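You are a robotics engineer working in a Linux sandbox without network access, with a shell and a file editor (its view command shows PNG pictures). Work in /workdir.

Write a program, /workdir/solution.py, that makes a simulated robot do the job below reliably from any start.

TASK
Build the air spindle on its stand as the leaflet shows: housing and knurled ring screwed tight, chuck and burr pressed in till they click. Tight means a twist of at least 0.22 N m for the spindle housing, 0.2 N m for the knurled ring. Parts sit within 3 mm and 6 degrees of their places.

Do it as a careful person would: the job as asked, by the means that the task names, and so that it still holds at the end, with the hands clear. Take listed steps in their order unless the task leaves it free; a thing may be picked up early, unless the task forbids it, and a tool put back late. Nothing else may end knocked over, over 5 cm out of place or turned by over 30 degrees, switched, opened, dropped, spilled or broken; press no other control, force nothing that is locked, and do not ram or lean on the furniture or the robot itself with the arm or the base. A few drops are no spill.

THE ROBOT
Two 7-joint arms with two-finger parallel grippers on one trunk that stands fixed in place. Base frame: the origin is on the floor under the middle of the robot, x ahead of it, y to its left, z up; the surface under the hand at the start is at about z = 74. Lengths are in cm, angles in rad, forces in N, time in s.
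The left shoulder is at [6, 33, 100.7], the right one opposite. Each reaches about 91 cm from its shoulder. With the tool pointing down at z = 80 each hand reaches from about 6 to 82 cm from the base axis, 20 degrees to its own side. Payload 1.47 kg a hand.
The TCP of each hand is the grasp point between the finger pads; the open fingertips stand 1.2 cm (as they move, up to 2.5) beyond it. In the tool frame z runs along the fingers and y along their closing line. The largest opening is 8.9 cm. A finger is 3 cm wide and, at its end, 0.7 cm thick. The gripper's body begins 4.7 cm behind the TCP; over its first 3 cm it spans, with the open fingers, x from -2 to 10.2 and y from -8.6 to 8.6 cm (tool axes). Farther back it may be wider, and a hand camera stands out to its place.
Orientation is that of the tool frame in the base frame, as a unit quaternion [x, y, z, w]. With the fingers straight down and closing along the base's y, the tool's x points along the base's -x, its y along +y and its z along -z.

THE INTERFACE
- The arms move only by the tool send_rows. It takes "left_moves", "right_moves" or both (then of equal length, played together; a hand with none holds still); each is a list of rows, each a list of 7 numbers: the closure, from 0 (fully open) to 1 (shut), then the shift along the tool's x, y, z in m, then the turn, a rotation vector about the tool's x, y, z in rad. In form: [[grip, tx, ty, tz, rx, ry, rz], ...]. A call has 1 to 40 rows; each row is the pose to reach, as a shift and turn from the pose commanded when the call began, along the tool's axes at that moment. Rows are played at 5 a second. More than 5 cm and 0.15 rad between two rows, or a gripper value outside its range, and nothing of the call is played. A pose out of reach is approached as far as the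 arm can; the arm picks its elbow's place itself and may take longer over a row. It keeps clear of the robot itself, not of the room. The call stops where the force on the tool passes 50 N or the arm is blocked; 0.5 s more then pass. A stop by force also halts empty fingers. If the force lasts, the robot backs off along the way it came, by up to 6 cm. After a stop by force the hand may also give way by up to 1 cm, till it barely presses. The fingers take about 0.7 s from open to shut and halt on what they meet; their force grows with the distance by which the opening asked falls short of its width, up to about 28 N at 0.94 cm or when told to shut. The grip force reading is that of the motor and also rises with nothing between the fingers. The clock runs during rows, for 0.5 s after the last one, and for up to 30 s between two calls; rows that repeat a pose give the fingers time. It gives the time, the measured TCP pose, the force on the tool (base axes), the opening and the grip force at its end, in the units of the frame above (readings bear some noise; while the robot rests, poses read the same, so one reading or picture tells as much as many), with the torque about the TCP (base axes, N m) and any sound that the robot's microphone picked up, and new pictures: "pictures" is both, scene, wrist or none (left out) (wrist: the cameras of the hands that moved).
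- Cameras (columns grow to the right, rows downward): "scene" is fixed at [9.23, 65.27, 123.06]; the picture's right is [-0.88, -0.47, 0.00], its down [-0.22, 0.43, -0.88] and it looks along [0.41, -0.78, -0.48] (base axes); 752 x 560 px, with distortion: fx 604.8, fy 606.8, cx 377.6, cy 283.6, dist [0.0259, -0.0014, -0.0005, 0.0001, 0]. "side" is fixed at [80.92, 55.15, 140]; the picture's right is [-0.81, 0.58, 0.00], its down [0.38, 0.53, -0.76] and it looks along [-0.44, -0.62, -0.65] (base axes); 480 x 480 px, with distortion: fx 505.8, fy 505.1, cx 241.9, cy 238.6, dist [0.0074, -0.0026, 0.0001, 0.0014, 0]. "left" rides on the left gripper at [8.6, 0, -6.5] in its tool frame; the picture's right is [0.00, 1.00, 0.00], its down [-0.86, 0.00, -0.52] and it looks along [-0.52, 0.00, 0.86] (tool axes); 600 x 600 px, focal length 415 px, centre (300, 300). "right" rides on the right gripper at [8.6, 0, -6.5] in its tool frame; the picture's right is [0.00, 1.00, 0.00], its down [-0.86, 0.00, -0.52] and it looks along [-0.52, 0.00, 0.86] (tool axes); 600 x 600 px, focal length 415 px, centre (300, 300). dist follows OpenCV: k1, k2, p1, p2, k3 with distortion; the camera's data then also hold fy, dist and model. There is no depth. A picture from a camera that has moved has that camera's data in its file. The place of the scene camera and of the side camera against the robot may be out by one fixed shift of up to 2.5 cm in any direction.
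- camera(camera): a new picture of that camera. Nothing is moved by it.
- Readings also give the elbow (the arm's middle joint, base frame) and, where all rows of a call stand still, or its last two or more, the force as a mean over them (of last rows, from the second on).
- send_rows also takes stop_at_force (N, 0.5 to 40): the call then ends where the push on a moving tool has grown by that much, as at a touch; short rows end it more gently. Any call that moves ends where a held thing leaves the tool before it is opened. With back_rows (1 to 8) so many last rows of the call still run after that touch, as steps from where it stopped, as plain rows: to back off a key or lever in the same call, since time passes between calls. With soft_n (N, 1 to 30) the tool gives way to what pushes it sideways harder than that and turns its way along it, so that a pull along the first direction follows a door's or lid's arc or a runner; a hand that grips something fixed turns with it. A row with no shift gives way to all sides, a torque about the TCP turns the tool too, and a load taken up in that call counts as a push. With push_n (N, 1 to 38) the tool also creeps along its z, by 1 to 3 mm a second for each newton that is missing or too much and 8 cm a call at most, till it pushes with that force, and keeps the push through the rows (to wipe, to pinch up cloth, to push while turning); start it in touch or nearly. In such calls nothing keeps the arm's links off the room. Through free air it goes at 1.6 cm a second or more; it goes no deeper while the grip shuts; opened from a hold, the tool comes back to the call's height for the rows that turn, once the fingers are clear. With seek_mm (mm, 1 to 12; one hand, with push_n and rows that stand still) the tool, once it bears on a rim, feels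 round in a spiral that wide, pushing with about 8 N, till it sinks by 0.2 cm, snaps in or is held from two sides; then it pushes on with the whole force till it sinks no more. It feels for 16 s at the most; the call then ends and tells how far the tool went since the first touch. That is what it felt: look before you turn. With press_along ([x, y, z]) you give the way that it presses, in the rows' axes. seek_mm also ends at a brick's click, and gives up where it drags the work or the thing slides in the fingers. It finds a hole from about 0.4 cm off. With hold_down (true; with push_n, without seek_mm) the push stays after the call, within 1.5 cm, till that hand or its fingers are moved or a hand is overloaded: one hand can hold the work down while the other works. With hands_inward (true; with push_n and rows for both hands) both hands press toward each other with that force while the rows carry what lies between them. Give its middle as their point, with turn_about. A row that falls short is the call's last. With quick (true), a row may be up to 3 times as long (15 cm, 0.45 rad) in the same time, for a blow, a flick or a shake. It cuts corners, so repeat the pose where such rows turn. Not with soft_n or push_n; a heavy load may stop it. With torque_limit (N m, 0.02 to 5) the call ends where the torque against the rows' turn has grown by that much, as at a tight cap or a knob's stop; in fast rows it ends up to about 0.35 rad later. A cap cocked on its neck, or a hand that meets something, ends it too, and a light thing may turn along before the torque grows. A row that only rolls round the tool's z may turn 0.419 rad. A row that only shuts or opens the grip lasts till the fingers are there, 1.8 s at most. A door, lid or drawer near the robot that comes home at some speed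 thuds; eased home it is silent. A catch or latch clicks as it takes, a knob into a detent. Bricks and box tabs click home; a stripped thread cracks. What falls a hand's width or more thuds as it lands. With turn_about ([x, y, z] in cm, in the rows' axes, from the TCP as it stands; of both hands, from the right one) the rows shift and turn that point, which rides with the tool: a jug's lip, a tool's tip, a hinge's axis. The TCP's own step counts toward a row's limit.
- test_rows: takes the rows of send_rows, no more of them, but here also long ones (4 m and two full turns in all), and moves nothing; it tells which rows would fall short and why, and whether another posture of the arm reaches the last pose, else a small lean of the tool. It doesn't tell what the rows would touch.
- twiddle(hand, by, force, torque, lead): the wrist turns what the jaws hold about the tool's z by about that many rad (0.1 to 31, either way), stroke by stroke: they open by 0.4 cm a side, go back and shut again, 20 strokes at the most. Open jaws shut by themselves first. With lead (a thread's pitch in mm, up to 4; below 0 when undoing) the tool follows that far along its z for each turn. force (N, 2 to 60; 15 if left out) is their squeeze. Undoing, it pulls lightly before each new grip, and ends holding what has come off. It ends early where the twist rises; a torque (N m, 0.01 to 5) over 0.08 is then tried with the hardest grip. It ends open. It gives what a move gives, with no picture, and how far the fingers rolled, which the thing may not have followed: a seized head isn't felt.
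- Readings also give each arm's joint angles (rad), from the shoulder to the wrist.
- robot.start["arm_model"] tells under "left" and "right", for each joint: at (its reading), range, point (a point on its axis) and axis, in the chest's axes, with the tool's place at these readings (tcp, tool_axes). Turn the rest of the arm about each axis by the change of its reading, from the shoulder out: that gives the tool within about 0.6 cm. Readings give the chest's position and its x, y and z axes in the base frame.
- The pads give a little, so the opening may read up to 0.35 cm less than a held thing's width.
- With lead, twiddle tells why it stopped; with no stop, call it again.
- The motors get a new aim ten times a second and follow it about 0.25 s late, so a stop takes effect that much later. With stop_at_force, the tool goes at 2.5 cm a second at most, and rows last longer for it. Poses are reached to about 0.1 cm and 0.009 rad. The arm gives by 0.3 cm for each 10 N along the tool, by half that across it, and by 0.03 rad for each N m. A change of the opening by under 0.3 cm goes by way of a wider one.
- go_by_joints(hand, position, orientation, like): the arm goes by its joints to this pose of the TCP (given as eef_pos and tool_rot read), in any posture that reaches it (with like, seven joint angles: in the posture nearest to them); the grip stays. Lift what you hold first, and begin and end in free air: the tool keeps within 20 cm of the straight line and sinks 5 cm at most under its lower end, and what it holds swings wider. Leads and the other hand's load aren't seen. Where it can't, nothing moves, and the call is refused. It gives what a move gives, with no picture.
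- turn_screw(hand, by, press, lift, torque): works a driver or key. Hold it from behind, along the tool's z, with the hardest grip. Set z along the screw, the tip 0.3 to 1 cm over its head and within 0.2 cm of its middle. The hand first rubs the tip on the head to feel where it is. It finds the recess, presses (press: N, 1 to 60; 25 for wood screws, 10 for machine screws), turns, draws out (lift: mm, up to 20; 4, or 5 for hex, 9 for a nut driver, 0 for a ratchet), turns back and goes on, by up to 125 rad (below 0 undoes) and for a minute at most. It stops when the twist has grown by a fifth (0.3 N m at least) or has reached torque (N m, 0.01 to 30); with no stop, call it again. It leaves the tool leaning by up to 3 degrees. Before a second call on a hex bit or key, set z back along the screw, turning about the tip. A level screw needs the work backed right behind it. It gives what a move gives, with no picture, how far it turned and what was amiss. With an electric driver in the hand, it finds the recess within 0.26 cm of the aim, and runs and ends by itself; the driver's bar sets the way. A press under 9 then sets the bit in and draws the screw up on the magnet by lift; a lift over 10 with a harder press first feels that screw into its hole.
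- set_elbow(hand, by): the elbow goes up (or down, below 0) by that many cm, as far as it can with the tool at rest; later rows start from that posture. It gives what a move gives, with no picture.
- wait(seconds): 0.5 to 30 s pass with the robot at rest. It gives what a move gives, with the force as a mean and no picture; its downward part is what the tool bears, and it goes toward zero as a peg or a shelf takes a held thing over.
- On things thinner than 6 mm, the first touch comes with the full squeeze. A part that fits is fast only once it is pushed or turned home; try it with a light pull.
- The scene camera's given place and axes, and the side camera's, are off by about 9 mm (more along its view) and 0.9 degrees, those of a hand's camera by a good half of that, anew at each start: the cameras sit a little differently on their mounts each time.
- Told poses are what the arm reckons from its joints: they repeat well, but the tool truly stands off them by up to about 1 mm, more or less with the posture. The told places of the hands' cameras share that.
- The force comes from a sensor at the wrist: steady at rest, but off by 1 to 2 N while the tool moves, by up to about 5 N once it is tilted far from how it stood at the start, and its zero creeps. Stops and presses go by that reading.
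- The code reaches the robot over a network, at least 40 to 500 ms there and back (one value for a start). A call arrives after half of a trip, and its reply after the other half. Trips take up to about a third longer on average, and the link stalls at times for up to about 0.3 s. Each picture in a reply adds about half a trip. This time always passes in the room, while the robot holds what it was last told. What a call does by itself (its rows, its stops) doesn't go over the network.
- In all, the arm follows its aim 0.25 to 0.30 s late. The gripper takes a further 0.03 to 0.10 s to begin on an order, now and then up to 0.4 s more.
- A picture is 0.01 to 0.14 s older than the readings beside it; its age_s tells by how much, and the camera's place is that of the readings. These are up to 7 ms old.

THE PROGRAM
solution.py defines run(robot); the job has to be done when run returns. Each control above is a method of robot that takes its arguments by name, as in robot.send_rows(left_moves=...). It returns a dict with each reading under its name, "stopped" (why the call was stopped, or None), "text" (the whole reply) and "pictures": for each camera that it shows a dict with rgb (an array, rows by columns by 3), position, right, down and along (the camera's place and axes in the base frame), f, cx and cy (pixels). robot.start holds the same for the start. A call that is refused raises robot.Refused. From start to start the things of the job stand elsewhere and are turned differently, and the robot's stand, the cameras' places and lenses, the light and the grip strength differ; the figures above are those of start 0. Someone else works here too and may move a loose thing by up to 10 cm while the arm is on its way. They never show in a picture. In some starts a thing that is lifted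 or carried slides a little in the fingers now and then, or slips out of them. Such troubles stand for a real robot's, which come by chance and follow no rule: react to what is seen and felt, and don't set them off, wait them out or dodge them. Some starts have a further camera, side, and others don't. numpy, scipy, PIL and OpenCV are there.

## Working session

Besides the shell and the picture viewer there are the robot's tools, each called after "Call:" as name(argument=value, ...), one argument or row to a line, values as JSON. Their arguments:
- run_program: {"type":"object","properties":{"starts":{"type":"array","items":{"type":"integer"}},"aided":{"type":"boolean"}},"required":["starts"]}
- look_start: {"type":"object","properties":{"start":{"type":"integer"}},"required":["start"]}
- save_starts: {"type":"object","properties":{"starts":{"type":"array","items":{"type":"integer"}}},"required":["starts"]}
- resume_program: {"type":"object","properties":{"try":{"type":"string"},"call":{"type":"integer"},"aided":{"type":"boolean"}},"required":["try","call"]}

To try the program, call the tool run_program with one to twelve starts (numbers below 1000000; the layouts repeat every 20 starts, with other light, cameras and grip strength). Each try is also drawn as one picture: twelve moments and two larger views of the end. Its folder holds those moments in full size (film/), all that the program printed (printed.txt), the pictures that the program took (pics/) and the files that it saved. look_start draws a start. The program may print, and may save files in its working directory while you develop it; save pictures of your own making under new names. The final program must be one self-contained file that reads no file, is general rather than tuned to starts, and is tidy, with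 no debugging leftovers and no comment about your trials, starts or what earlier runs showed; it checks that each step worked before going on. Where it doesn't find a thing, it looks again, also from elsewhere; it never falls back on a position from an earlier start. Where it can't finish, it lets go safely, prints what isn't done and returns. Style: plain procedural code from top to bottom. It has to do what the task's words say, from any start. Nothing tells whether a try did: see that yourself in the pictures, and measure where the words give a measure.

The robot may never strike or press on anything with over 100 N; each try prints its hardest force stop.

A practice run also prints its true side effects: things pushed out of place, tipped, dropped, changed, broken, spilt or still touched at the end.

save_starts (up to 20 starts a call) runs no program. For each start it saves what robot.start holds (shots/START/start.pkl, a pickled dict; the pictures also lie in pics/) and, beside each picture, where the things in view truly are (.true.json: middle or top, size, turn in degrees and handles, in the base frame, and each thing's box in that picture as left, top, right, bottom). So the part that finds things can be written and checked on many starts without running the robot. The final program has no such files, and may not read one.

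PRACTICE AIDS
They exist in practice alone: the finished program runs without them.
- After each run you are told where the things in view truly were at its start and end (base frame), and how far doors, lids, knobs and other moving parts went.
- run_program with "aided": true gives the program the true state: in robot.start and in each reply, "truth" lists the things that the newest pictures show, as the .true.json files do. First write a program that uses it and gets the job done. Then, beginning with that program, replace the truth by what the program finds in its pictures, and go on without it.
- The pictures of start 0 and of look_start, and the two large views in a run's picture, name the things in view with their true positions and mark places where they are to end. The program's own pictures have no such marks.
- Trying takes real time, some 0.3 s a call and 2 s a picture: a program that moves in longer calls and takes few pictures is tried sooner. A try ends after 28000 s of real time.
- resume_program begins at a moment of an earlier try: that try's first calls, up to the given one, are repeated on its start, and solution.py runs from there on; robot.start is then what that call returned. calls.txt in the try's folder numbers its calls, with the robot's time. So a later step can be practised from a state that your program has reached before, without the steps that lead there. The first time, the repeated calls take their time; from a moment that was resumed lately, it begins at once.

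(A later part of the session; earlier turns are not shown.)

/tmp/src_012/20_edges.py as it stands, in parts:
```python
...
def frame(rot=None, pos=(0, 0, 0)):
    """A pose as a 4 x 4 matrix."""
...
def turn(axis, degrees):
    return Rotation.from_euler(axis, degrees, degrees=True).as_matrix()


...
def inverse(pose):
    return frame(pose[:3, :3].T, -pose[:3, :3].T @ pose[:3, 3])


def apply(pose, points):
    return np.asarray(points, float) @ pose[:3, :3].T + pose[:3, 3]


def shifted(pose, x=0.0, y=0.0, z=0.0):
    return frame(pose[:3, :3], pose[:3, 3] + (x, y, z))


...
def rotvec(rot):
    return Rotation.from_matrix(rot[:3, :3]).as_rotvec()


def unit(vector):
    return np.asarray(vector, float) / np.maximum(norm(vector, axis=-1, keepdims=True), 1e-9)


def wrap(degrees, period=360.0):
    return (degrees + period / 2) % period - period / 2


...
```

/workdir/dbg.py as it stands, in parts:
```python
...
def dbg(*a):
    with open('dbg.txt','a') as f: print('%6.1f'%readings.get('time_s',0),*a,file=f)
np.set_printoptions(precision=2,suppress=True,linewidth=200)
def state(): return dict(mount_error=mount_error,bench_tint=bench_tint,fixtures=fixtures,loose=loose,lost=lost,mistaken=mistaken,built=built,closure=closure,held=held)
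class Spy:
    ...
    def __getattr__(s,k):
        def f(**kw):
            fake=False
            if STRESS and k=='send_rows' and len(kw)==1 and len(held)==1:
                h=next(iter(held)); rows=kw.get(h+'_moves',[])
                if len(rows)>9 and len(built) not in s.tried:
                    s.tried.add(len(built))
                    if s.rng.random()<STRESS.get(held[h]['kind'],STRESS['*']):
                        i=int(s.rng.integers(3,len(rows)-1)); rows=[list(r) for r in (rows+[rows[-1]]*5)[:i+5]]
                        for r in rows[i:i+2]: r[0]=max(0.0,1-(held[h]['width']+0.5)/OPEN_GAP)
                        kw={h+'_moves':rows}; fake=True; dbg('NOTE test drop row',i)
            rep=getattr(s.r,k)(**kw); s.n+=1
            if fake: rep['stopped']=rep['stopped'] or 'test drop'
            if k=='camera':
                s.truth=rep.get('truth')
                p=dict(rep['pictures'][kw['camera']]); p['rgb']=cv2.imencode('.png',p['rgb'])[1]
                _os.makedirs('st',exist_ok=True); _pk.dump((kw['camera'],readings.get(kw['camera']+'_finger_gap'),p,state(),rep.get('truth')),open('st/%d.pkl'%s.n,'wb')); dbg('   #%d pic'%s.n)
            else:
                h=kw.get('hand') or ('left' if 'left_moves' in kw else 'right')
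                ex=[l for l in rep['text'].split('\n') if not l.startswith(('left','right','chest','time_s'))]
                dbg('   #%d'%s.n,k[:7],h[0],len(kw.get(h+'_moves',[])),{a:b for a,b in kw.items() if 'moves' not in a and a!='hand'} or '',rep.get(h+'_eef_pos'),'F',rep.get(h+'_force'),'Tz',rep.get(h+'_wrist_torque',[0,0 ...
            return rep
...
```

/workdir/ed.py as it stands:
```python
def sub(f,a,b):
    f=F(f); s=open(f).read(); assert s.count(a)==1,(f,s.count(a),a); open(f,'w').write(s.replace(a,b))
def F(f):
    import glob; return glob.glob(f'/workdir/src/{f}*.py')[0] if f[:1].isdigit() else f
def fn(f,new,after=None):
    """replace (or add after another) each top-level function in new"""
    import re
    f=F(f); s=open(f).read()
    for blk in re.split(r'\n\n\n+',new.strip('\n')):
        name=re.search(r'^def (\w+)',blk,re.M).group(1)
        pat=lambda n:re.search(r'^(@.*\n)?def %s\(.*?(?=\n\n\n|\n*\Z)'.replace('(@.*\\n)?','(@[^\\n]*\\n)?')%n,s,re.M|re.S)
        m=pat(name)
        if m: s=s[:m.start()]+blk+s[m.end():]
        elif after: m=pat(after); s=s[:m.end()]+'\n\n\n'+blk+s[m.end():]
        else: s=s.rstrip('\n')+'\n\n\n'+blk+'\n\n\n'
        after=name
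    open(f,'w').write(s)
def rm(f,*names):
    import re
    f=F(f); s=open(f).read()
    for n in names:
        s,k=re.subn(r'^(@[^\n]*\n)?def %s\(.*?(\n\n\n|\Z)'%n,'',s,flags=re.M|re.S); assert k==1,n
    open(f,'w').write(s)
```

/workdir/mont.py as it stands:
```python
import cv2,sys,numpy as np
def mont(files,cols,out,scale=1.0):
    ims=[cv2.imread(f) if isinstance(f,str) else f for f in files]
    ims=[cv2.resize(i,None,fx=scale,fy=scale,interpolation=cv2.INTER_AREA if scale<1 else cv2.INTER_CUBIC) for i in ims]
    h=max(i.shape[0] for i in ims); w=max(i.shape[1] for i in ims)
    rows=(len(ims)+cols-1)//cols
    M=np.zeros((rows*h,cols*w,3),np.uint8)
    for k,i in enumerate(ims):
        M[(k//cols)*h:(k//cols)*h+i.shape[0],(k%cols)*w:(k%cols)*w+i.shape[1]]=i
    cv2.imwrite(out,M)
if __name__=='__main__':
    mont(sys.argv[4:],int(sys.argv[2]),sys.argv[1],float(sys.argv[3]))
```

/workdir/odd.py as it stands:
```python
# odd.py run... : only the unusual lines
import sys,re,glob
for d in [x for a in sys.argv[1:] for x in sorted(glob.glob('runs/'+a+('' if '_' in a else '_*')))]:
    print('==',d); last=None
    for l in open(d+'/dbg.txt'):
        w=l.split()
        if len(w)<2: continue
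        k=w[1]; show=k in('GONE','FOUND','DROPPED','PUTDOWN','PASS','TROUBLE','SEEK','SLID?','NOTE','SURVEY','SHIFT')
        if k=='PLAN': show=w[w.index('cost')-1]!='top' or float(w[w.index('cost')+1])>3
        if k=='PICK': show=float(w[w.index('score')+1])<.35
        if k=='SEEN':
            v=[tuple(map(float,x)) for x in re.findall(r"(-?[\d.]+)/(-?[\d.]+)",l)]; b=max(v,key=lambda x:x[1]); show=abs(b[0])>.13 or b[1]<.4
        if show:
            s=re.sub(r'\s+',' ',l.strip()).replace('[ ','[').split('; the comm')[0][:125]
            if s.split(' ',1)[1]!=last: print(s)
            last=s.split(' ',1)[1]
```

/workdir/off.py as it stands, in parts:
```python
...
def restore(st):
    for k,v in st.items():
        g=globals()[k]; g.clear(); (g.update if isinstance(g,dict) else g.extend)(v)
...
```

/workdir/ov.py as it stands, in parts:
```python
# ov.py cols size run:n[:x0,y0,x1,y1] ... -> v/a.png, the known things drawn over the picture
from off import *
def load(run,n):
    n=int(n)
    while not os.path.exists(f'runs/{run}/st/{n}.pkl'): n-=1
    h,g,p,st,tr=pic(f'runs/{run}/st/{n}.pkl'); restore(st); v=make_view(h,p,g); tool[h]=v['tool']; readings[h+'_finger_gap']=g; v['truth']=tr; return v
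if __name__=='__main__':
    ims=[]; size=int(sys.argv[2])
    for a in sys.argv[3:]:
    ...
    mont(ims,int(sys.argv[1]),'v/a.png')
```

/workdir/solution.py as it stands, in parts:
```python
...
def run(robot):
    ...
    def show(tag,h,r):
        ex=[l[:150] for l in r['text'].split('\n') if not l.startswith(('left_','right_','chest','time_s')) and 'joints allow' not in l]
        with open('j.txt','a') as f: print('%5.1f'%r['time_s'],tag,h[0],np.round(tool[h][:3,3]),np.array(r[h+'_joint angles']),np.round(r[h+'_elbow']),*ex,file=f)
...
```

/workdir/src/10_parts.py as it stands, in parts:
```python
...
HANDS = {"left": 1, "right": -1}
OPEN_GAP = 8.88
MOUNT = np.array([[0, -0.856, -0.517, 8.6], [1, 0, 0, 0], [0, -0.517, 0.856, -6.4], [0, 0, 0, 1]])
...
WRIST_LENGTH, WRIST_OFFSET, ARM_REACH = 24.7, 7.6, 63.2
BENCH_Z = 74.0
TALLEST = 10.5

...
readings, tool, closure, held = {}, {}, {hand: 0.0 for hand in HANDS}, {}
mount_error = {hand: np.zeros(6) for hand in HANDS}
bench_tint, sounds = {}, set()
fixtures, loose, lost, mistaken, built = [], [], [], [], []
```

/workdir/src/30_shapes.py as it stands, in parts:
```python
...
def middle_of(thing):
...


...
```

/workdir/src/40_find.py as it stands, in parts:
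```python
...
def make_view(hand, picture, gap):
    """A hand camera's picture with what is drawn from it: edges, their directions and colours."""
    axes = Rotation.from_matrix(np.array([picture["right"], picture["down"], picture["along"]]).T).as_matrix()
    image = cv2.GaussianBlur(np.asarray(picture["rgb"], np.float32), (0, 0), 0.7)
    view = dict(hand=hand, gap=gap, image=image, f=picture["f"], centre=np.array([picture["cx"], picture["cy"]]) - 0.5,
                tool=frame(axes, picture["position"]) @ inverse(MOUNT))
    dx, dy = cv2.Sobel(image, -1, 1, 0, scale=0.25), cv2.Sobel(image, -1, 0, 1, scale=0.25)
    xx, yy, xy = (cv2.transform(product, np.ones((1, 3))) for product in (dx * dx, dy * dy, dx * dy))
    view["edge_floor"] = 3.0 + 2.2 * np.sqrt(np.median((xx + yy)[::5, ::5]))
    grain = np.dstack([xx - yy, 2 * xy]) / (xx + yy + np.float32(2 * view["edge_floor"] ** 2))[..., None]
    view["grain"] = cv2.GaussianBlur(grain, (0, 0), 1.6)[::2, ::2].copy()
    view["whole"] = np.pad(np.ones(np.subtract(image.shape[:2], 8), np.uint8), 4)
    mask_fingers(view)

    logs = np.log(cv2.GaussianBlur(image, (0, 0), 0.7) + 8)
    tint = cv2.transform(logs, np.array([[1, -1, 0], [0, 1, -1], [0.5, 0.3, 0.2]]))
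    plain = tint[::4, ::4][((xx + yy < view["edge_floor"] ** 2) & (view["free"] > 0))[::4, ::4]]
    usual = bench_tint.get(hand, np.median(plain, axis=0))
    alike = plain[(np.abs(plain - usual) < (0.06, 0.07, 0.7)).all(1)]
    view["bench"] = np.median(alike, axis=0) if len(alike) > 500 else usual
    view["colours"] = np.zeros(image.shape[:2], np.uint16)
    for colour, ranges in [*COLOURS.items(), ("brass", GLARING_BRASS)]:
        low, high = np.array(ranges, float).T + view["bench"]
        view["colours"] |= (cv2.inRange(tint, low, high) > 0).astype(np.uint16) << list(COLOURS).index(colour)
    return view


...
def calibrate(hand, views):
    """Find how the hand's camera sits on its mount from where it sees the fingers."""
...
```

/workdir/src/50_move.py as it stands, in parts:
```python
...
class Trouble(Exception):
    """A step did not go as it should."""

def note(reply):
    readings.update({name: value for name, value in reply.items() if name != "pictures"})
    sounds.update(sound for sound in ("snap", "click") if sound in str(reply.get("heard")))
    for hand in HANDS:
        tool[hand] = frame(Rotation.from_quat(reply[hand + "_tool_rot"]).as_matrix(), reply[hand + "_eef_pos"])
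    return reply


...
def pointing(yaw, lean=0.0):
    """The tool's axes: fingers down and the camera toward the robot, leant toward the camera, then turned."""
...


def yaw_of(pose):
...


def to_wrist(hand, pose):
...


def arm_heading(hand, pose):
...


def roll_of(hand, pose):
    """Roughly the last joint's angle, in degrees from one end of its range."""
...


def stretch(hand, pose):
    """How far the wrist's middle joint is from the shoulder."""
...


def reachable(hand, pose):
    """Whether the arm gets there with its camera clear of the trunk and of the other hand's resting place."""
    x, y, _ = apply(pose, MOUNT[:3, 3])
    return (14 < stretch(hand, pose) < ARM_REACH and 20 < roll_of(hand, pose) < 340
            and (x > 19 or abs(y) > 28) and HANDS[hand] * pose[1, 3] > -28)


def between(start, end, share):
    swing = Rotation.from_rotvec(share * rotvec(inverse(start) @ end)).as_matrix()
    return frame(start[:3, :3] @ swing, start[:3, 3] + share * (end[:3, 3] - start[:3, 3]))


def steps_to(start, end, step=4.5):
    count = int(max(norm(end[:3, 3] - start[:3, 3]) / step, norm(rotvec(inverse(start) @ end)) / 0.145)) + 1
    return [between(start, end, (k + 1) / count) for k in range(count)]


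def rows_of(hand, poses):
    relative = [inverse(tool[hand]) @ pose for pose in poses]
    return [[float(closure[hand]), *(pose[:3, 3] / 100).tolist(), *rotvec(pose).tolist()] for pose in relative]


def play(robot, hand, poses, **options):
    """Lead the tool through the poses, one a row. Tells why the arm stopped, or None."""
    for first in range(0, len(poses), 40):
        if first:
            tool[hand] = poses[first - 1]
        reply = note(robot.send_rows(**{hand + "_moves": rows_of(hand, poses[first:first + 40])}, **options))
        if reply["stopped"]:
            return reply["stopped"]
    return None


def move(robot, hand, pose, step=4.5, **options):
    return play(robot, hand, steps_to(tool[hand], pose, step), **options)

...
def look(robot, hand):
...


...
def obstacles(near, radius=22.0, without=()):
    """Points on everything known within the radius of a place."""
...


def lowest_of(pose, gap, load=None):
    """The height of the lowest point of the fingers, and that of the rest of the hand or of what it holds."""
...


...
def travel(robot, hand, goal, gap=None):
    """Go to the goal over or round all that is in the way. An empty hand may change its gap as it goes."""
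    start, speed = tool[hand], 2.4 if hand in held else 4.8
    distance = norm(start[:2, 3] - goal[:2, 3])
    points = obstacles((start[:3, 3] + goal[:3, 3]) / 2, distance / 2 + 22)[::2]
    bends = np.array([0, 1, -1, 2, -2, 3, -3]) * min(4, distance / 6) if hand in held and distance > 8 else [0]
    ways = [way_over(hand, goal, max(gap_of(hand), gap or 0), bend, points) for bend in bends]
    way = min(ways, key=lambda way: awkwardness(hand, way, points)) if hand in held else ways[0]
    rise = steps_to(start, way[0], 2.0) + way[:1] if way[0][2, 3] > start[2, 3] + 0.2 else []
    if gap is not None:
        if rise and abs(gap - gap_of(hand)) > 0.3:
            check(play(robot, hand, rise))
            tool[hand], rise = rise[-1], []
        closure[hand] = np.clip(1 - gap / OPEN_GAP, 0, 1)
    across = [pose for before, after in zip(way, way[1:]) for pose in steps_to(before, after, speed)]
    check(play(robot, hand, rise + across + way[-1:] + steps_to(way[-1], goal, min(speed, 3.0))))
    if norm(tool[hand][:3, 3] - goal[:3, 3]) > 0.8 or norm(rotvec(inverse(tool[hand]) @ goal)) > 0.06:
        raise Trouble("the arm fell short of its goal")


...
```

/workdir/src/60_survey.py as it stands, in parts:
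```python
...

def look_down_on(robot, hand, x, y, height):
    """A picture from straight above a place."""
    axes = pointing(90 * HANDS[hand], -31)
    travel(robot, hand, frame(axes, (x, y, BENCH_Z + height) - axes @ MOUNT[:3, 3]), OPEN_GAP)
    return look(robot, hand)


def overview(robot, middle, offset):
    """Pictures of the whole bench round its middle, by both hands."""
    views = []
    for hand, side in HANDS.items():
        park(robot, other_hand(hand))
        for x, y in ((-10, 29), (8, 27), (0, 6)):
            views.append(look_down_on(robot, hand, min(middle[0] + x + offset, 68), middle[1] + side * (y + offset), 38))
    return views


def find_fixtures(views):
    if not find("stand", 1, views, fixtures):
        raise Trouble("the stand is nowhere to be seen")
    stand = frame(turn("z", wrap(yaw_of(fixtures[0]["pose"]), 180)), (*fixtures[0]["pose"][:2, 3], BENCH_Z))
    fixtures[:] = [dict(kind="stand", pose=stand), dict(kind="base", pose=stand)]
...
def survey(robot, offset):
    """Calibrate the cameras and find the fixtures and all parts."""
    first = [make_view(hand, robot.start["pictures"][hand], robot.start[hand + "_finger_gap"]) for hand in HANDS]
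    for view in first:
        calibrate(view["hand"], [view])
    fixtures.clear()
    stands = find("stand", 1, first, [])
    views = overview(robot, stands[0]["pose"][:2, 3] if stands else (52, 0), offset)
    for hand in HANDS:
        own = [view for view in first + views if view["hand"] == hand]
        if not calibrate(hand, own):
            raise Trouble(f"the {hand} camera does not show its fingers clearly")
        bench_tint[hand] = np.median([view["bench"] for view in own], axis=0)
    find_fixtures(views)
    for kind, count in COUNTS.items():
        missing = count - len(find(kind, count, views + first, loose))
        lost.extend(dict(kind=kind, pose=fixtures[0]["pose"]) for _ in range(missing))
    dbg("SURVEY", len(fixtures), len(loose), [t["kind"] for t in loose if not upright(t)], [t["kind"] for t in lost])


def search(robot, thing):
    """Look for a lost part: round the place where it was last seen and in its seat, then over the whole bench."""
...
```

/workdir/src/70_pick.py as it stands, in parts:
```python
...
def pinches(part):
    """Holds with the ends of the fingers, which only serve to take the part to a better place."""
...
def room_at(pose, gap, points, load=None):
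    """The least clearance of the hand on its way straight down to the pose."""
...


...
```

```bash
cd /workdir && cat runs/015_start55/j.txt | sed 's/  */ /g' | cut -c1-220
```

```text
 0.0 st l [ 42. 20. 104.] [ 0.67 -0.35 -0.28 2.18 -0.1 1.3 -2.7 ] [ 3. 37. 130.]
 0.0 st r [ 44. -16. 104.] [ 1.45 -0.37 -0.87 2.05 -0.28 1.35 -2.46] [ 9. -41. 129.]
 3.2 pk l [32. 52. 98.] [-0.02 -0.6 -0.52 2.47 -0.3 1.23 -1.82] [ -7. 35. 127.]
 5.6 gj r [ 55. -30. 104.] [ 0.32 0.04 -0.27 1.78 0.02 1.32 -1.52] [ 12. -32. 130.]
 8.1 mv r [ 46. -34. 96.] [ 0.22 -0.23 -0.23 2.29 -0.06 1.08 -0.29] [ 5. -34. 130.]
 10.7 mv r [ 31. -29. 97.] [ 0.03 -0.8 0.1 2.68 0.08 1.26 1.15] [-11. -33. 125.]
 13.2 mv r [ 41. -10. 95.] [0.24 0.09 0.12 2.01 0.43 1.37 0.82] [ 14. -31. 129.]
 15.3 mv r [38. 3. 98.] [ 0.45 0.02 0.4 1.96 -0.01 1.16 2.24] [ 10. -29. 130.]
 19.4 pk r [ 32. -52. 98.] [-0.26 -0.55 -0.31 2.48 -0.18 1.19 2.26] [ -5. -32. 128.]
 24.6 mv r [ 67. -43. 98.] [-0.01 0.55 -0.21 1.26 0.11 1.35 -0.47] [ 26. -34. 123.]
 28.1 mv r [ 40. 9. 100.] [ 0.7 0.25 0.22 1.65 -0.06 1.25 0.83] [ 14. -24. 128.]
 32.3 mv r [ 54. -30. 98.] [ 0.18 0.02 -0.13 1.99 0.01 1.13 -2.57] [ 12. -33. 130.]
 34.2 mv r [ 62. -19. 96.] [ 0.54 0.33 -0.13 1.74 -0.56 1.06 -1.44] [ 19. -26. 127.]
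 37.3 pk r [ 32. -52. 98.] [ 0.06 -0.63 -0.58 2.46 -0.35 1.25 -1.35] [ -8. -37. 127.]
 43.5 mv r [ 49. -13. 98.] [-0.08 0.02 0.51 1.98 -0.01 1.16 2.64] [ 11. -31. 130.]
 50.2 mv r [ 56. -31. 95.] [-0.13 0.29 -0.04 1.75 0.47 1.4 -2.23] [ 19. -35. 127.]
 53.4 mv r [37. 15. 99.] [ 0.44 0.29 0.42 1.72 0.44 1.11 -1.62] [ 17. -26. 127.]
 56.0 mv r [48. 2. 94.] [ 0.4 0.03 0.29 2.29 0.36 0.33 -0.53] [ 11. -29. 130.]
 59.3 pk r [ 32. -52. 98.] [-0.36 -0.55 -0.24 2.49 -0.13 1.18 -0.17] [ -5. -30. 128.]
 62.4 mv r [ 58. -34. 96.] [-0.24 0.16 0.01 1.94 0.58 1.12 1.28] [ 16. -35. 129.]
 65.7 mv r [ 62. -34. 98.] [-0.09 0.99 0.14 0.5 -0.02 2.16 0.2 ] [ 33. -35. 112.] right hand out of reach, approached as far as the arm can: row 13 (row 13: the arm is stretched; short by 0.6 cm and 0.14 rad)
 69.7 mv r [ 39. -30. 95.] [-0.04 -0.45 0.12 2.52 0.06 1.08 -2.04] [ -2. -32. 129.]
 72.6 mv r [56. 8. 96.] [ 0.36 0.41 0.5 1.7 -0.77 0.82 -1.94] [ 20. -25. 126.]
 76.4 pk r [ 32. -52. 98.] [-0.33 -0.55 -0.26 2.49 -0.14 1.18 -1.97] [ -5. -31. 128.]
 79.6 gj l [ 55. 30. 104.] [-1.29 0.48 1.63 1.76 -0.49 1.42 -1.15] [ 15. 44. 127.]
 82.6 mv l [ 46. -13. 98.] [ 0.23 0.69 0.95 1.32 -0.55 1.41 0.41] [ 25. 24. 122.]
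 87.7 mv l [58. 23. 97.] [-0.22 0.21 0.46 1.81 -0.1 1.14 2.58] [ 17. 33. 128.]
 93.1 mv l [60. 8. 97.] [ 0.37 1.09 0.63 0.38 -0.63 2.11 -0.19] [ 31. 20. 111.] left hand out of reach, approached as far as the arm can: row 23 (row 23: the arm is stretched; short by 0.5 cm and 0.07 rad)
 95.7 mv l [59. 25. 95.] [-0.81 0.46 1.13 1.78 -0.44 1.19 -0.33] [ 20. 41. 126.]
 99.1 pk l [32. 52. 98.] [-1.33 -0.64 0.58 2.48 0.36 1.24 -0.97] [ 6. 19. 127.]
102.2 mv l [46. 23. 97.] [-1.28 -0.83 1.2 2.19 0.77 1.39 0.15] [ 5. 12. 122.]
105.2 mv l [58. 4. 97.] [-1.44 -0.5 1.77 2. 1.07 0.77 -1.06] [ 9. 18. 126.]
108.2 mv l [34. -7. 96.] [-1.44 -0.85 1.97 1.3 0.49 1.9 -0.59] [ 8. 9. 118.]
114.1 mv l [52. 43. 99.] [-2.01 -0.92 1.32 1.93 0.88 1.54 0.96] [ 20. 15. 119.]
116.0 pk l [32. 52. 98.] [-1.92 -1.04 0.93 2.41 0.75 1.54 0.89] [ 18. 12. 118.]
119.5 mv l [59. 19. 99.] [-1.84 -0.99 1.47 1.58 0.98 1.64 0.85] [ 18. 11. 117.]
126.1 mv l [33. 12. 95.] [-0.4 -0.72 0.91 2.45 0.58 1.25 -2.15] [ -8. 23. 125.]
132.6 mv l [49. 31. 96.] [-1.88 -0.89 1.29 2.14 1.22 1.79 0.78] [ 18. 14. 120.]
137.7 mv l [36. 43. 96.] [-1.12 -0.72 0.68 2.52 0.45 1.25 -2.01] [ 2. 17. 125.]
139.0 pk l [32. 52. 98.] [-1.34 -0.63 0.58 2.47 0.36 1.24 -1.94] [ 6. 19. 127.]
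141.2 mv l [54. 25. 97.] [-1.64 -0.39 1.64 1.95 0.41 1.2 -1.34] [ 12. 22. 128.]
142.9 mv l [44. 22. 96.] [-1.53 -0.68 1.64 1.85 0.32 1.66 -0.8 ] [ 11. 14. 123.]
144.8 mv l [ 31. 12. 100.] [-0.41 -0.87 0.82 2.4 0.6 1.45 -1.23] [-11. 21. 122.]
150.7 mv l [41. 45. 96.] [-1.81 -1.02 1.13 2.3 0.88 1.5 1.12] [ 16. 11. 118.]
152.1 pk l [32. 52. 98.] [-1.91 -1.05 0.92 2.42 0.76 1.54 1.14] [ 18. 12. 118.]
```

```bash
cd /workdir && cp -r src /tmp/src_013 && python3 - <<'E'
from ed import *
sub('10','mount_error = {hand: np.zeros(6) for hand in HANDS}\n','told_mount, mount_error = {hand: MOUNT for hand in HANDS}, {hand: np.zeros(6) for hand in HANDS}\n')
sub('10','fixtures, loose, lost, mistaken, built = [], [], [], [], []','fixtures, loose, lost, built = [], [], [], []\nmistaken, barred = [], []')
sub('10','BENCH_Z = 74.0\n','ELBOW_UP = [-0.63, -0.5, 0.0, 2.5, 0.0, 1.15]\nBENCH_Z = 74.0\n')
sub('40','@ inverse(MOUNT))\n    dx','@ inverse(told_mount[hand]))\n    dx')
fn('50','''
def reachable(hand, pose):
    """Whether the arm gets there with its camera clear of the trunk and of the other hand, and has not failed there."""
    x, y, _ = apply(pose, MOUNT[:3, 3])
    failed = any(hand == owner and norm(pose[:2, 3] - other[:2, 3]) < 2 and norm(pose[:3, :3] - other[:3, :3]) < 0.5
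                 for owner, other in barred)
    return (14 < stretch(hand, pose) < ARM_REACH and 20 < roll_of(hand, pose) < 340
            and (x > 19 or abs(y) > 28) and HANDS[hand] * pose[1, 3] > -28 and not failed)


def swing(hand, start, end, step):
    """Poses from start to end that roll the hand the way its last joint allows."""
    joint = np.degrees(readings[hand + "_joint angles"][6]) * HANDS[hand] + 180
    roll = joint + wrap(roll_of(hand, start) - joint)
    yaw = roll_of(hand, end) - roll + wrap(arm_heading(hand, end) - arm_heading(hand, start))
    unrolled = end @ frame(turn("z", yaw))
    angle = np.hypot(np.radians(yaw), norm(rotvec(inverse(start) @ unrolled)))
    count = int(max(norm(end[:3, 3] - start[:3, 3]) / step, angle / 0.14)) + 1
    return [between(start, unrolled, share) @ frame(turn("z", -yaw * share)) for share in np.arange(1, count + 1) / count]


def park(robot, hand):
    """Take the hand to its own side, out of the other's way, and bring its elbow back up if it has drifted aside."""
    side = HANDS[hand]
    if norm(tool[hand][:3, 3] - (32, 52 * side, 98)) > 2:
        roll = np.clip(roll_of(hand, tool[hand]), 60, 300)
        travel(robot, hand, frame(pointing(roll + 36 * side), (32, 52 * side, 98)))
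    if elbow_drift(hand) > 0.5:
        note(robot.go_by_joints(hand=hand, position=readings[hand + "_eef_pos"], orientation=readings[hand + "_tool_rot"],
                                like=ELBOW_UP + [readings[hand + "_joint angles"][6]]))


def elbow_drift(hand):
    return abs(readings[hand + "_joint angles"][2])
''')
sub('50','''        raise Trouble("the arm fell short of its goal")''','''        barred.append((hand, goal))
        raise Trouble("the arm fell short of its goal")''')
fn('60','''
def look_down_on(robot, hand, x, y, height):
    """A picture from straight above a place, or from as near to that as the arm reaches."""
    axes = pointing(90 * HANDS[hand], -31)
    pose = frame(axes, (x, y, BENCH_Z + height) - axes @ MOUNT[:3, 3])
    while stretch(hand, pose) > ARM_REACH:
        pose = shifted(pose, *-unit(to_wrist(hand, pose)[:2]))
    travel(robot, hand, pose, OPEN_GAP)
    return look(robot, hand)


def first_view(robot, hand):
    """The hand's picture at the start. A told place of the camera that is off by more than the noise is allowed for."""
    picture = robot.start["pictures"][hand]
    told = apply(inverse(pose_in(robot.start, hand)), picture["position"])
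    if norm(told - MOUNT[:3, 3]) > 0.16:
        told_mount[hand] = frame(MOUNT[:3, :3], told)
    view = make_view(hand, picture, robot.start[hand + "_finger_gap"])
    calibrate(hand, [view])
    return view
''')
sub('60','''    first = [make_view(hand, robot.start["pictures"][hand], robot.start[hand + "_finger_gap"]) for hand in HANDS]
    for view in first:
        calibrate(view["hand"], [view])
''','''    first = [first_view(robot, hand) for hand in HANDS]
''')
sub('50','''def note(reply):''','''def pose_in(reply, hand):
    return frame(Rotation.from_quat(reply[hand + "_tool_rot"]).as_matrix(), reply[hand + "_eef_pos"])


def note(reply):''')
sub('50','''    for hand in HANDS:
        tool[hand] = frame(Rotation.from_quat(reply[hand + "_tool_rot"]).as_matrix(), reply[hand + "_eef_pos"])
''','''    tool.update({hand: pose_in(reply, hand) for hand in HANDS})
''')
sub('/workdir/dbg.py',"dict(mount_error=mount_error,","dict(told_mount=told_mount,barred=barred,mount_error=mount_error,")
sub('/workdir/dbg.py',"if not l.startswith(('left','right','chest','time_s'))]","if not l.startswith(('left_','right_','chest','time_s')) and 'joints allow' not in l]")
sub('/workdir/dbg.py',"'gap',rep.get(h+'_finger_gap'),","'gap',rep.get(h+'_finger_gap'),'q',' '.join('%.1f'%q for q in rep.get(h+'_joint angles',[])),")
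E
python3 - <<'E'
import os; os.chdir('/workdir')
from off import *
for x in (35,53,63,68):
  for y in (4,27,35,42,62):
    axes=pointing(90,-31); pose=frame(axes,(x,y,BENCH_Z+38)-axes@MOUNT[:3,3]); print(x,y,'%.1f'%stretch('left',pose),end=' | ')
  print()
E
python3 odd.py 013_start55 013_start41 | grep -v SEEN | tail -62
```

```text
35 4 31.7 | 35 27 32.9 | 35 35 36.3 | 35 42 40.1 | 35 62 53.8 | 
53 4 46.2 | 53 27 46.7 | 53 35 49.1 | 53 42 52.0 | 53 62 63.6 | 
63 4 55.1 | 63 27 55.4 | 63 35 57.4 | 63 42 60.0 | 63 62 70.4 | 
68 4 59.7 | 68 27 59.9 | 68 35 61.8 | 68 42 64.2 | 68 62 74.0 | 
== runs/013_start55
24.9 SURVEY 7 20 [] []
89.9 SEEK piston 0.06 [0.05 -0.16]
92.4 PLAN piston left pinch cost 8.6 [76.06 7.93 74.94] roll 136 stretch 61.8 gap 2.3
108.0 PUTDOWN piston [53.4 -9. 74.94] up 1.00
144.8 PLAN piston left pinch cost 9.7 [79.64 6.08 74.94] roll 150 stretch 60.4 gap 2.3
160.5 PUTDOWN piston [53.46 -9. 74.94] up 1.00
160.5 NOTE test drop row 3
165.1 TROUBLE test drop
166.2 DROPPED piston [68.76 9.69 79.43]
174.4 FOUND piston [80.75 6.59 74.45] up 0.00 score 0.88 views 2
174.4 TROUBLE no hand can get at the piston
180.0 FOUND piston [80.76 6.57 74.44] up -0.00 score 0.88 views 2
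180.0 TROUBLE no hand can get at the piston
185.0 FOUND piston [80.77 6.6 74.44] up -0.00 score 0.88 views 2
185.0 TROUBLE no hand can get at the piston
189.9 FOUND piston [80.75 6.6 74.45] up -0.00 score 0.87 views 2
189.9 TROUBLE no hand can get at the piston
195.0 FOUND piston [80.77 6.59 74.44] up -0.00 score 0.91 views 2
195.0 TROUBLE no hand can get at the piston
199.9 FOUND piston [80.74 6.61 74.45] up -0.00 score 0.84 views 2
199.9 TROUBLE no hand can get at the piston
204.9 FOUND piston [80.73 6.6 74.44] up -0.00 score 0.88 views 2
204.9 TROUBLE no hand can get at the piston
== runs/013_start41
24.8 SURVEY 7 20 [] []
73.7 NOTE test drop row 13
78.7 TROUBLE test drop
79.8 DROPPED piston [49.15 7.58 84.87]
87.1 FOUND piston [39.24 -2.82 74.45] up 0.00 score 0.76 views 2
87.1 PLAN piston left top cost 4.1 [57.12 5.39 74.94] roll 118 stretch 50.5 gap 1.6
106.1 PLAN piston left pinch cost 11.1 [48.03 5.24 76.15] roll 95 stretch 42.9 gap 2.3
119.2 PUTDOWN piston [38.46 6. 74.94] up 1.00
163.2 SEEK piston -0.07 [0.04 0.1 ]
178.9 PUTDOWN ring [47.42 -6. 74.67] up 1.00
182.1 SLID? ring [0.18 -0.01 -0.12] -0.0 deg 0.63>0.78
194.8 PUTDOWN vane [38.42 6. 75.88] up 1.00
212.4 PUTDOWN ring [47.42 -6. 74.67] up 1.00
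215.4 SLID? ring [0.12 -0. -0.11] 0.0 deg 0.60>0.72
228.2 PUTDOWN ring [47.42 -6. 74.67] up 1.00
231.4 SLID? ring [0.13 -0. -0.11] -0.2 deg 0.61>0.71
244.0 PUTDOWN ring [47.42 -6. 74.67] up 1.00
247.1 SLID? ring [0.13 -0. -0.13] 0.1 deg 0.61>0.75
260.0 PUTDOWN ring [47.42 -6. 74.67] up 1.00
295.1 SLID? ring [0.12 -0. -0.12] 0.1 deg 0.58>0.71
307.9 PUTDOWN ring [47.42 -6. 74.67] up 1.00
326.8 SLID? ring [0.11 0. -0.1 ] -0.0 deg 0.61>0.72
339.8 PUTDOWN ring [47.42 -6. 74.67] up 1.00
343.0 SLID? ring [0.19 -0. -0.13] -0.0 deg 0.58>0.68
356.1 PUTDOWN ring [47.42 -6. 74.67] up 1.00
358.8 SLID? ring [0.16 -0. -0.11] -0.2 deg 0.59>0.72
372.2 PUTDOWN ring [47.42 -6. 74.67] up 1.00
375.4 SLID? ring [0.11 -0.01 -0.12] -0.0 deg 0.59>0.72
389.2 PUTDOWN ring [47.42 -6. 74.67] up 1.00
392.4 SLID? ring [0.21 -0. -0.14] -0.1 deg 0.61>0.72
405.0 PUTDOWN ring [47.42 -6. 74.67] up 1.00
408.1 SLID? ring [0.13 0. -0.12] 0.0 deg 0.59>0.74
```

```bash
cd /workdir && cat t22.py; grep SNAP runs/013_start55/dbg.txt | tail -2;  grep -A1 -B1 'FOUND' runs/013_start55/dbg.txt | head -3; grep -B1 -m1 'PLAN ring' runs/013_start41/dbg.txt
```

```text
from off import *
import off
d=sys.argv[1]; restore(pickle.load(open(d,'rb')))
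for h,s in HANDS.items(): tool[h]=frame(pointing(90*s),(32,52*s,98)); readings[h+'_joint angles']=[0]*7
loose.extend(lost); lost.clear()
k=STEPS[len(built)][0]
for part in [t for t in loose if t['kind']==k]:
    t0=time.time(); pl=min(plan_pick(part,holds),plan_pick(part,pinches),key=lambda p:p[0]); print(middle_of(part),pl[:3],pl[4:],(part['pose']@pl[3])[:3].T if len(pl)>1 else '',time.time()-t0)
    c,h,style,hold,w,g=pl; held[h]=dict(kind=k,grip=inverse(hold),width=w,style=style,rest=part['pose']); tool[h]=part['pose']@hold; forget(part)
    readings[h+'_joint angles'][6]=np.radians(roll_of(h,tool[h])-180)*HANDS[h]
    p=plan_placing(h); print(middle_of(p),p['pose'][2,2],time.time()-t0); goal=shifted(p['pose']@hold,z=2); pts=obstacles(goal[:3,3],50)[::2]
    for b in (0,4,-4,8,-8): way=way_over(h,goal,w,b,pts); print(b,awkwardness(h,way,pts),np.array([x[2,3] for x in way]),time.time()-t0)
    held.clear()
 201.6    # SNAP 111 cpu 35
 204.9    # SNAP 115 cpu 35
 174.4    #85 pic
 174.4 FOUND piston [80.75  6.59 74.45] up 0.00 score 0.88 views 2
 174.4    # SNAP 85 cpu 32
 166.1    # SNAP 84 cpu 36
 166.1 PLAN ring right top cost 0.9 [44.48 -5.48 74.67] roll 159 stretch 39.7 gap 7.3
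```

```bash
cd /workdir && cat >> off.py <<'E'
def st(f):
    restore(pickle.load(open(f,'rb')))
    for h,s in HANDS.items(): tool[h]=frame(pointing(90*s),(32,52*s,98)); readings[h+'_joint angles']=[0]*7; readings[h+'_finger_gap']=5
E
python3 - <<'E'
from off import *
for f in ('runs/013_start55/st/state_85.pkl','runs/013_start41/st/state_84.pkl'):
    st(f)
    part=[t for t in loose if t['kind']=='piston'][0]; print(middle_of(part),part['pose'][:3,2],[(t['kind'],t['pose'][:2,3],round(yaw_of(t['pose']))) for t in fixtures[3:]])
    pts=obstacles(middle_of(part),28,[part]); rows=[]
    for cost,style,hold,w in pinches(part):
        pose=part['pose']@hold
        for h in HANDS:
            rows.append((h,round(cost,1),pose[:3,2],round(w,2),round(stretch(h,pose),1),round(roll_of(h,pose)),round(lowest_of(pose,w)[1]-BENCH_Z,1),round(room_at(pose,w+.7,pts),2)))
    rows.sort(key=(lambda r:r[4]) if '55' in f else lambda r:-r[7])
    for r in rows[:60:5]: print(*r)
E
rm -f v/a.png; python3 ov.py 2 560 013_start55:85 013_start41:48
```

```text
[80.75  6.59 74.45] [0.88 0.48 0.  ] [('long rack', array([ 53.23, -25.85]), 0), ('long rack', array([53.47, 14.09]), 0), ('short rack', array([ 74.21, -22.9 ]), 0), ('leaflet', array([89.94, -6.2 ]), -5)]
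left 9.8 [ 0.24 -0.44 -0.87] 1.94 63.4 131 4.5 5.26
right 9.8 [ 0.44  0.24 -0.87] 0.89 65.7 181 4.5 3.68
left 9.1 [ 0.23  0.12 -0.97] 0.89 68.0 52 4.7 3.28
right 8.9 [ 0.23  0.12 -0.97] 0.89 70.9 181 5.1 5.03
left 7.9 [ 0. -0. -1.] 0.89 71.3 49 5.3 5.54
left 7.3 [ 0. -0. -1.] 0.89 71.7 228 5.3 3.66
left 7.9 [ 0. -0. -1.] 1.94 72.1 139 5.3 5.42
left 8.4 [ 0. -0. -1.] 1.94 72.5 319 5.3 5.08
left 8.9 [-0.23 -0.12 -0.97] 0.89 76.3 45 5.1 5.48
left 9.1 [-0.12  0.23 -0.97] 1.94 76.4 321 5.1 5.2
right 7.9 [ 0. -0. -1.] 1.94 77.0 90 5.3 5.75
right 8.4 [ 0. -0. -1.] 1.94 77.0 92 5.3 5.08
[39.24 -2.82 74.45] [0.99 0.11 0.  ] [('long rack', array([ 38.38, -11.16]), 0), ('long rack', array([38.44, 28.89]), 0), ('short rack', array([59.44, -8.12]), 0), ('leaflet', array([73.7 , 13.05]), -10)]
left 7.3 [ 0. -0. -1.] 1.94 41.3 144 5.3 0.0
right 7.9 [ 0. -0. -1.] 1.94 37.7 54 5.3 0.0
left 7.9 [ 0. -0. -1.] 1.94 40.8 323 5.3 0.0
right 8.4 [ 0. -0. -1.] 0.89 38.2 145 5.3 0.0
left 9.1 [ 0.03 -0.26 -0.97] 1.94 36.8 139 5.1 0.0
right 9.1 [ 0.03 -0.26 -0.97] 1.94 41.1 229 4.7 0.0
left 9.8 [ 0.06 -0.5  -0.87] 1.94 32.7 133 4.5 0.0
right 7.3 [ 0. -0. -1.] 0.89 37.3 324 5.3 -0.1
left 7.9 [ 0. -0. -1.] 0.89 40.9 54 5.3 -0.1
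right 7.9 [ 0. -0. -1.] 0.89 37.8 145 5.3 -0.1
left 8.4 [ 0. -0. -1.] 1.94 42.2 144 5.3 -0.1
right 8.9 [-0.26 -0.03 -0.97] 0.89 42.9 329 5.1 -0.1
```

View /workdir/v/a.png

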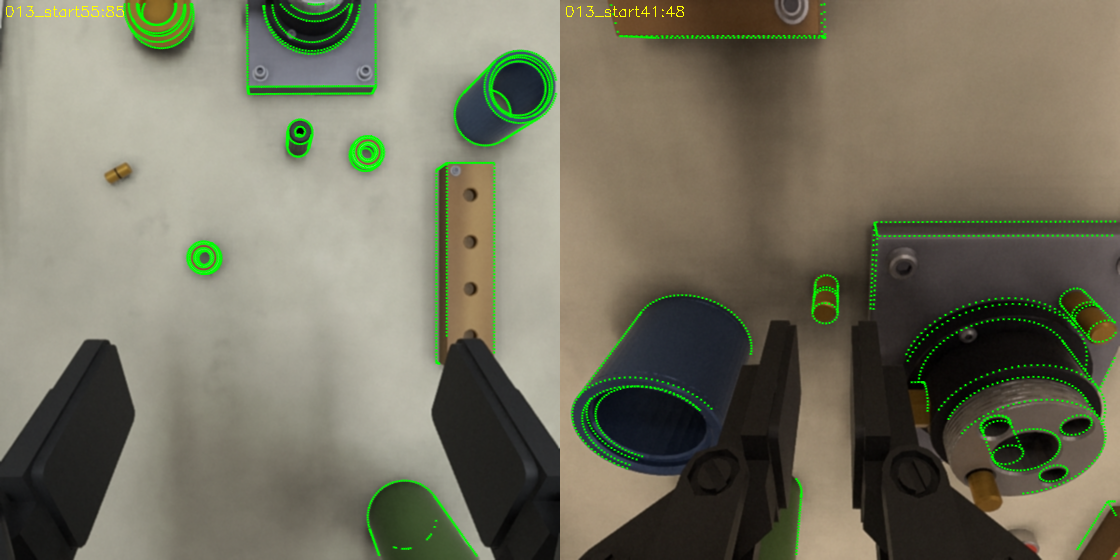

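```bash
cd /workdir && t=$(grep -m1 'PLAN housing' runs/013_start29/dbg.txt | awk '{print $1}'); awk -v t=$t '$1>=t && $1<=t+200' runs/013_start29/dbg.txt | grep -v -e SNAP -e pic -e '  work' -e '  top' | sed 's/  */ /g' | cut -c1-175 | head -64
```

```text
 501.7 SEEN bearing ['0.00/0.71', '0.46/0.29']
 501.7 PLAN housing left top cost 0.8 [59.72 30.04 78.9 ] roll 63 stretch 46.5 gap 7.4
 501.7 #251 send_ro l 10 [59.85, 30.09, 86.55] F [-0.7, -0.3, -0.2] Tz 0.01 gap 7.34 
 504.7 PICK housing left seen [59.74 30.04 74.01] [ 0.02 -0. -0. ] up 1.00 score 0.52 share 0.56
 504.7 #253 send_ro l 6 {'stop_at_force': 5} [59.77, 30.12, 81.64] F [-0.5, -0.4, -0.2] Tz 0.01 gap 7.34 
 507.5 #254 send_ro l 1 [59.74, 30.12, 81.65] F [-1.5, 0.0, 0.5] Tz 0.06 gap 5.88 
 508.6 gap 5.88 grip [ 0.03 -0.11 7.61] -> [0.02 0. 7.61] 0.39
 508.6 NOTE test drop row 11
 508.6 #256 send_ro l 16 [54.42, 12.23, 87.99] F [-0.6, -0.2, -2.6] Tz 0.02 gap 5.81 
 513.0 TROUBLE test drop
 513.0 #257 wait r 0 {'seconds': 0.5} [32.17, -51.98, 98.04] F [0.0, 0.3, 0.1] Tz 0.0 gap 1.09 
 514.1 #258 send_ro l 13 [50.33, -0.95, 96.93] F [0.6, 0.5, 3.9] Tz 0.05 gap 5.81 
 517.4 inhand [-0.04 -0. -0. ] 0.12, moved 0.15
 517.4 err [0.02 0.05]
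 517.4 #260 send_ro l 39 {'stop_at_force': 6} [50.51, -1.15, 95.94] F [-0.6, 0.0, -1.8] Tz 0.01 gap 5.85 stopped in row 8 (left hand): TOUCH
 520.1 TOUCH housing 9.63 [ 0.23 -0.24]
 520.1 #261 send_ro l 2 {'push_n': 10, 'seek_mm': 2} [50.47, -1.06, 88.44] F [-0.4, -0.4, -2.5] Tz 0.01 gap 5.81 the left tool went since the first touch: [-0.18, 0.33, -1.85]
 530.2 SEEK housing 2.13 [ 0.19 -0.15]
 530.2 #262 send_ro l 2 {'push_n': 10, 'seek_mm': 2} [50.78, -0.86, 85.37] F [-0.6, -0.3, -3.0] Tz 0.02 gap 5.81 the left tool went since the first touch: [0.28, 0.3, -2.65] |
 539.2 SEEK housing -0.94 [0.5 0.05]
 539.2 #263 twiddle l 0 {'by': 30, 'force': 25, 'torque': 0.3, 'lead': 1.5} [50.42, -0.92, 85.58] F [-0.5, -0.2, -0.1] Tz 0.01 gap 7.34 fingers rolled: 17.104 | strokes: 6
 602.7 #264 twiddle l 0 {'by': 30, 'force': 25, 'torque': 0.3, 'lead': 1.5} [50.4, -1.0, 85.68] F [-0.9, -0.4, -0.1] Tz 0.01 gap 7.31 fingers rolled: 8.552 | strokes: 5 | stop
 651.8 #265 send_ro l 6 [50.37, -1.04, 91.15] F [-0.8, -0.3, -0.2] Tz 0.0 gap 7.31 
 653.6 SEEN housing ['0.00/0.57', '0.56/0.28']
 653.6 PLAN nose right top cost 0.6 [ 48.22 -16.46 77.27] roll 294 stretch 37.9 gap 3.8
 653.6 #267 send_ro l 17 [32.13, 52.07, 98.01] F [-0.7, -0.2, -0.3] Tz 0.01 gap 7.31 
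 658.1 #268 send_ro r 12 [48.14, -16.45, 86.86] F [-0.1, 0.4, -0.1] Tz 0.0 gap 3.81 
 661.2 #270 send_ro r 2 [48.32, -16.52, 83.78] F [0.1, 0.0, 0.3] Tz 0.0 gap 3.81 
 662.4 PICK nose right seen [ 47.99 -17.12 73.96] [-0.23 -0.66 0. ] up 1.00 score 0.71 share 0.71
 662.4 PLAN nose right top cost 0.6 [ 47.99 -17.12 77.27] roll 294 stretch 37.4 gap 3.8
 662.4 #272 send_ro r 6 [48.02, -17.08, 86.94] F [-0.2, 0.0, 0.1] Tz -0.01 gap 3.81 
 664.5 #274 send_ro r 2 [48.07, -17.11, 83.8] F [0.1, 0.3, 0.3] Tz 0.0 gap 3.81 
 665.6 PICK nose right seen [ 48. -17.13 73.96] [ 0. -0.01 -0. ] up 1.00 score 0.69 share 0.69
 665.6 #276 send_ro r 6 {'stop_at_force': 5} [48.13, -17.13, 81.28] F [-0.3, 0.3, 0.2] Tz 0.0 gap 3.81 stopped in row 5 (right hand): TOUCH
 668.0 TROUBLE the hand met something on its way down to the nose
 668.0 #277 wait r 0 {'seconds': 0.5} [48.14, -17.11, 81.28] F [-0.6, 0.2, 0.9] Tz 0.01 gap 3.81 
 669.1 #278 send_ro r 4 [48.07, -17.14, 85.8] F [-0.1, 0.3, 0.1] Tz 0.0 gap 3.81 
 670.5 #279 send_ro r 9 [43.97, -25.19, 96.9] F [-0.7, 0.9, 0.0] Tz -0.04 gap 8.87 
 672.9 #281 send_ro r 5 [53.04, -16.1, 96.89] F [-1.2, 0.6, 0.2] Tz -0.08 gap 8.87 
 674.8 FOUND nose [ 48.02 -17.12 77.29] up 1.00 score 0.55 views 2
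 674.8 PLAN nose right top cost 0.6 [ 48.02 -17.12 77.29] roll 264 stretch 37.5 gap 3.8
 674.8 #283 send_ro r 7 [48.07, -17.16, 86.98] F [-0.2, 0.3, 0.4] Tz 0.0 gap 3.84 
 677.0 #285 send_ro r 2 [48.08, -17.15, 83.86] F [0.2, 0.6, 0.2] Tz 0.0 gap 3.84 
 678.2 PICK nose right seen [ 48. -17.1 73.98] [-0.02 0.02 -0. ] up 1.00 score 0.68 share 0.68
 678.2 #287 send_ro r 6 {'stop_at_force': 5} [48.03, -17.0, 81.25] F [-1.1, 0.2, 1.9] Tz 0.01 gap 3.84 stopped in row 5 (right hand): TOUCH
 680.6 TROUBLE the hand met something on its way down to the nose
 680.6 #288 wait r 0 {'seconds': 0.5} [48.0, -17.07, 81.31] F [-0.4, 0.8, 2.3] Tz 0.02 gap 3.84 
 681.7 #289 send_ro r 4 [48.08, -17.09, 85.83] F [-0.3, 0.5, 0.0] Tz 0.0 gap 3.84 
 683.1 #290 send_ro r 7 [44.0, -25.24, 96.88] F [-1.0, 0.7, 0.2] Tz -0.06 gap 8.87 
 685.0 #292 send_ro r 5 [53.04, -16.0, 96.81] F [-0.8, 0.8, 0.2] Tz -0.05 gap 8.87 
 686.8 FOUND nose [ 48.02 -17.14 77.29] up 1.00 score 0.59 views 2
 686.8 PLAN nose right top cost 0.6 [ 48.02 -17.14 77.29] roll 264 stretch 37.5 gap 3.8
 686.8 #294 send_ro r 7 [48.05, -17.21, 86.95] F [-0.1, 0.4, 0.2] Tz -0.01 gap 3.81 
 689.1 #296 send_ro r 2 [48.1, -17.06, 83.85] F [-0.1, 0.5, 0.5] Tz 0.0 gap 3.84 
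 690.3 PICK nose right seen [ 48.01 -17.13 73.98] [-0.01 0. 0. ] up 1.00 score 0.66 share 0.66
 690.3 #298 send_ro r 6 {'stop_at_force': 5} [48.08, -17.11, 81.28] F [-0.6, 0.2, 1.4] Tz 0.0 gap 3.81 stopped in row 5 (right hand): TOUCH
 692.7 TROUBLE the hand met something on its way down to the nose
 692.7 #299 wait r 0 {'seconds': 0.5} [48.01, -17.21, 81.28] F [-0.3, 0.3, 0.2] Tz -0.01 gap 3.81 
 693.8 #300 send_ro r 4 [48.05, -17.14, 85.86] F [-0.3, 0.6, 0.1] Tz 0.0 gap 3.84 
 695.2 #301 send_ro r 7 [44.02, -25.08, 96.89] F [-1.0, 0.8, 0.1] Tz -0.06 gap 8.87 
 697.1 #303 send_ro r 5 [53.07, -16.18, 96.94] F [-1.1, 0.7, 0.1] Tz -0.07 gap 8.87 
 698.9 FOUND nose [ 48.02 -17.13 77.29] up 1.00 score 0.58 views 2
 698.9 PLAN nose right top cost 0.6 [ 48.02 -17.13 77.29] roll 264 stretch 37.5 gap 3.8
 698.9 #305 send_ro r 7 [48.05, -17.08, 86.88] F [-0.3, 0.1, 0.3] Tz 0.0 gap 3.81 
```

```bash
cd /workdir && python3 - <<'E'
import glob,re,collections,numpy as np
S=collections.defaultdict(list)
for d in sorted(glob.glob('runs/01[0-3]_*')):
    try: L=open(d+'/dbg.txt').read().split('\n')
    except: continue
    kind=None; test=False
    for i,l in enumerate(L):
        w=l.split()
        if len(w)<2: continue
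        if w[1]=='PLAN': kind=' '.join(w[2:w.index('cost')-2]); style=w[w.index('cost')-1]; test=False
        if w[1]=='PASS': style='passed'
        if w[1]=='NOTE': test=True
        if w[1]=='gap': s0=float(w[-1])
        if w[1]=='inhand' and 'moved' in l:
            a=float(w[-3][:-1]); b=float(w[-1]); S[kind].append((s0,a,b))
            if max(a,b)<0.7*s0 or max(a,b)<.3: print(d[5:],w[0],kind,style,'test' if test else '',s0,a,b)
        if w[1]=='SLID?':
            v=[float(x) for x in re.search(r'\[(.*)\]',l).group(1).split()]; t=float(w[w.index('deg')-1])
            if np.hypot(v[0],v[2])>.3 or abs(t)>4: print('   ',d[5:],w[0],kind,style,'test' if test else '',v,t,w[-1])
for k,v in S.items(): v=np.array(v); print(k,len(v),np.percentile(v[:,1:].max(1),[0,10,50]).round(2))
E
```

```text
Traceback (most recent call last):
  File "<stdin>", line 18, in <module>
ValueError: could not convert string to float: '-0.01]'
```

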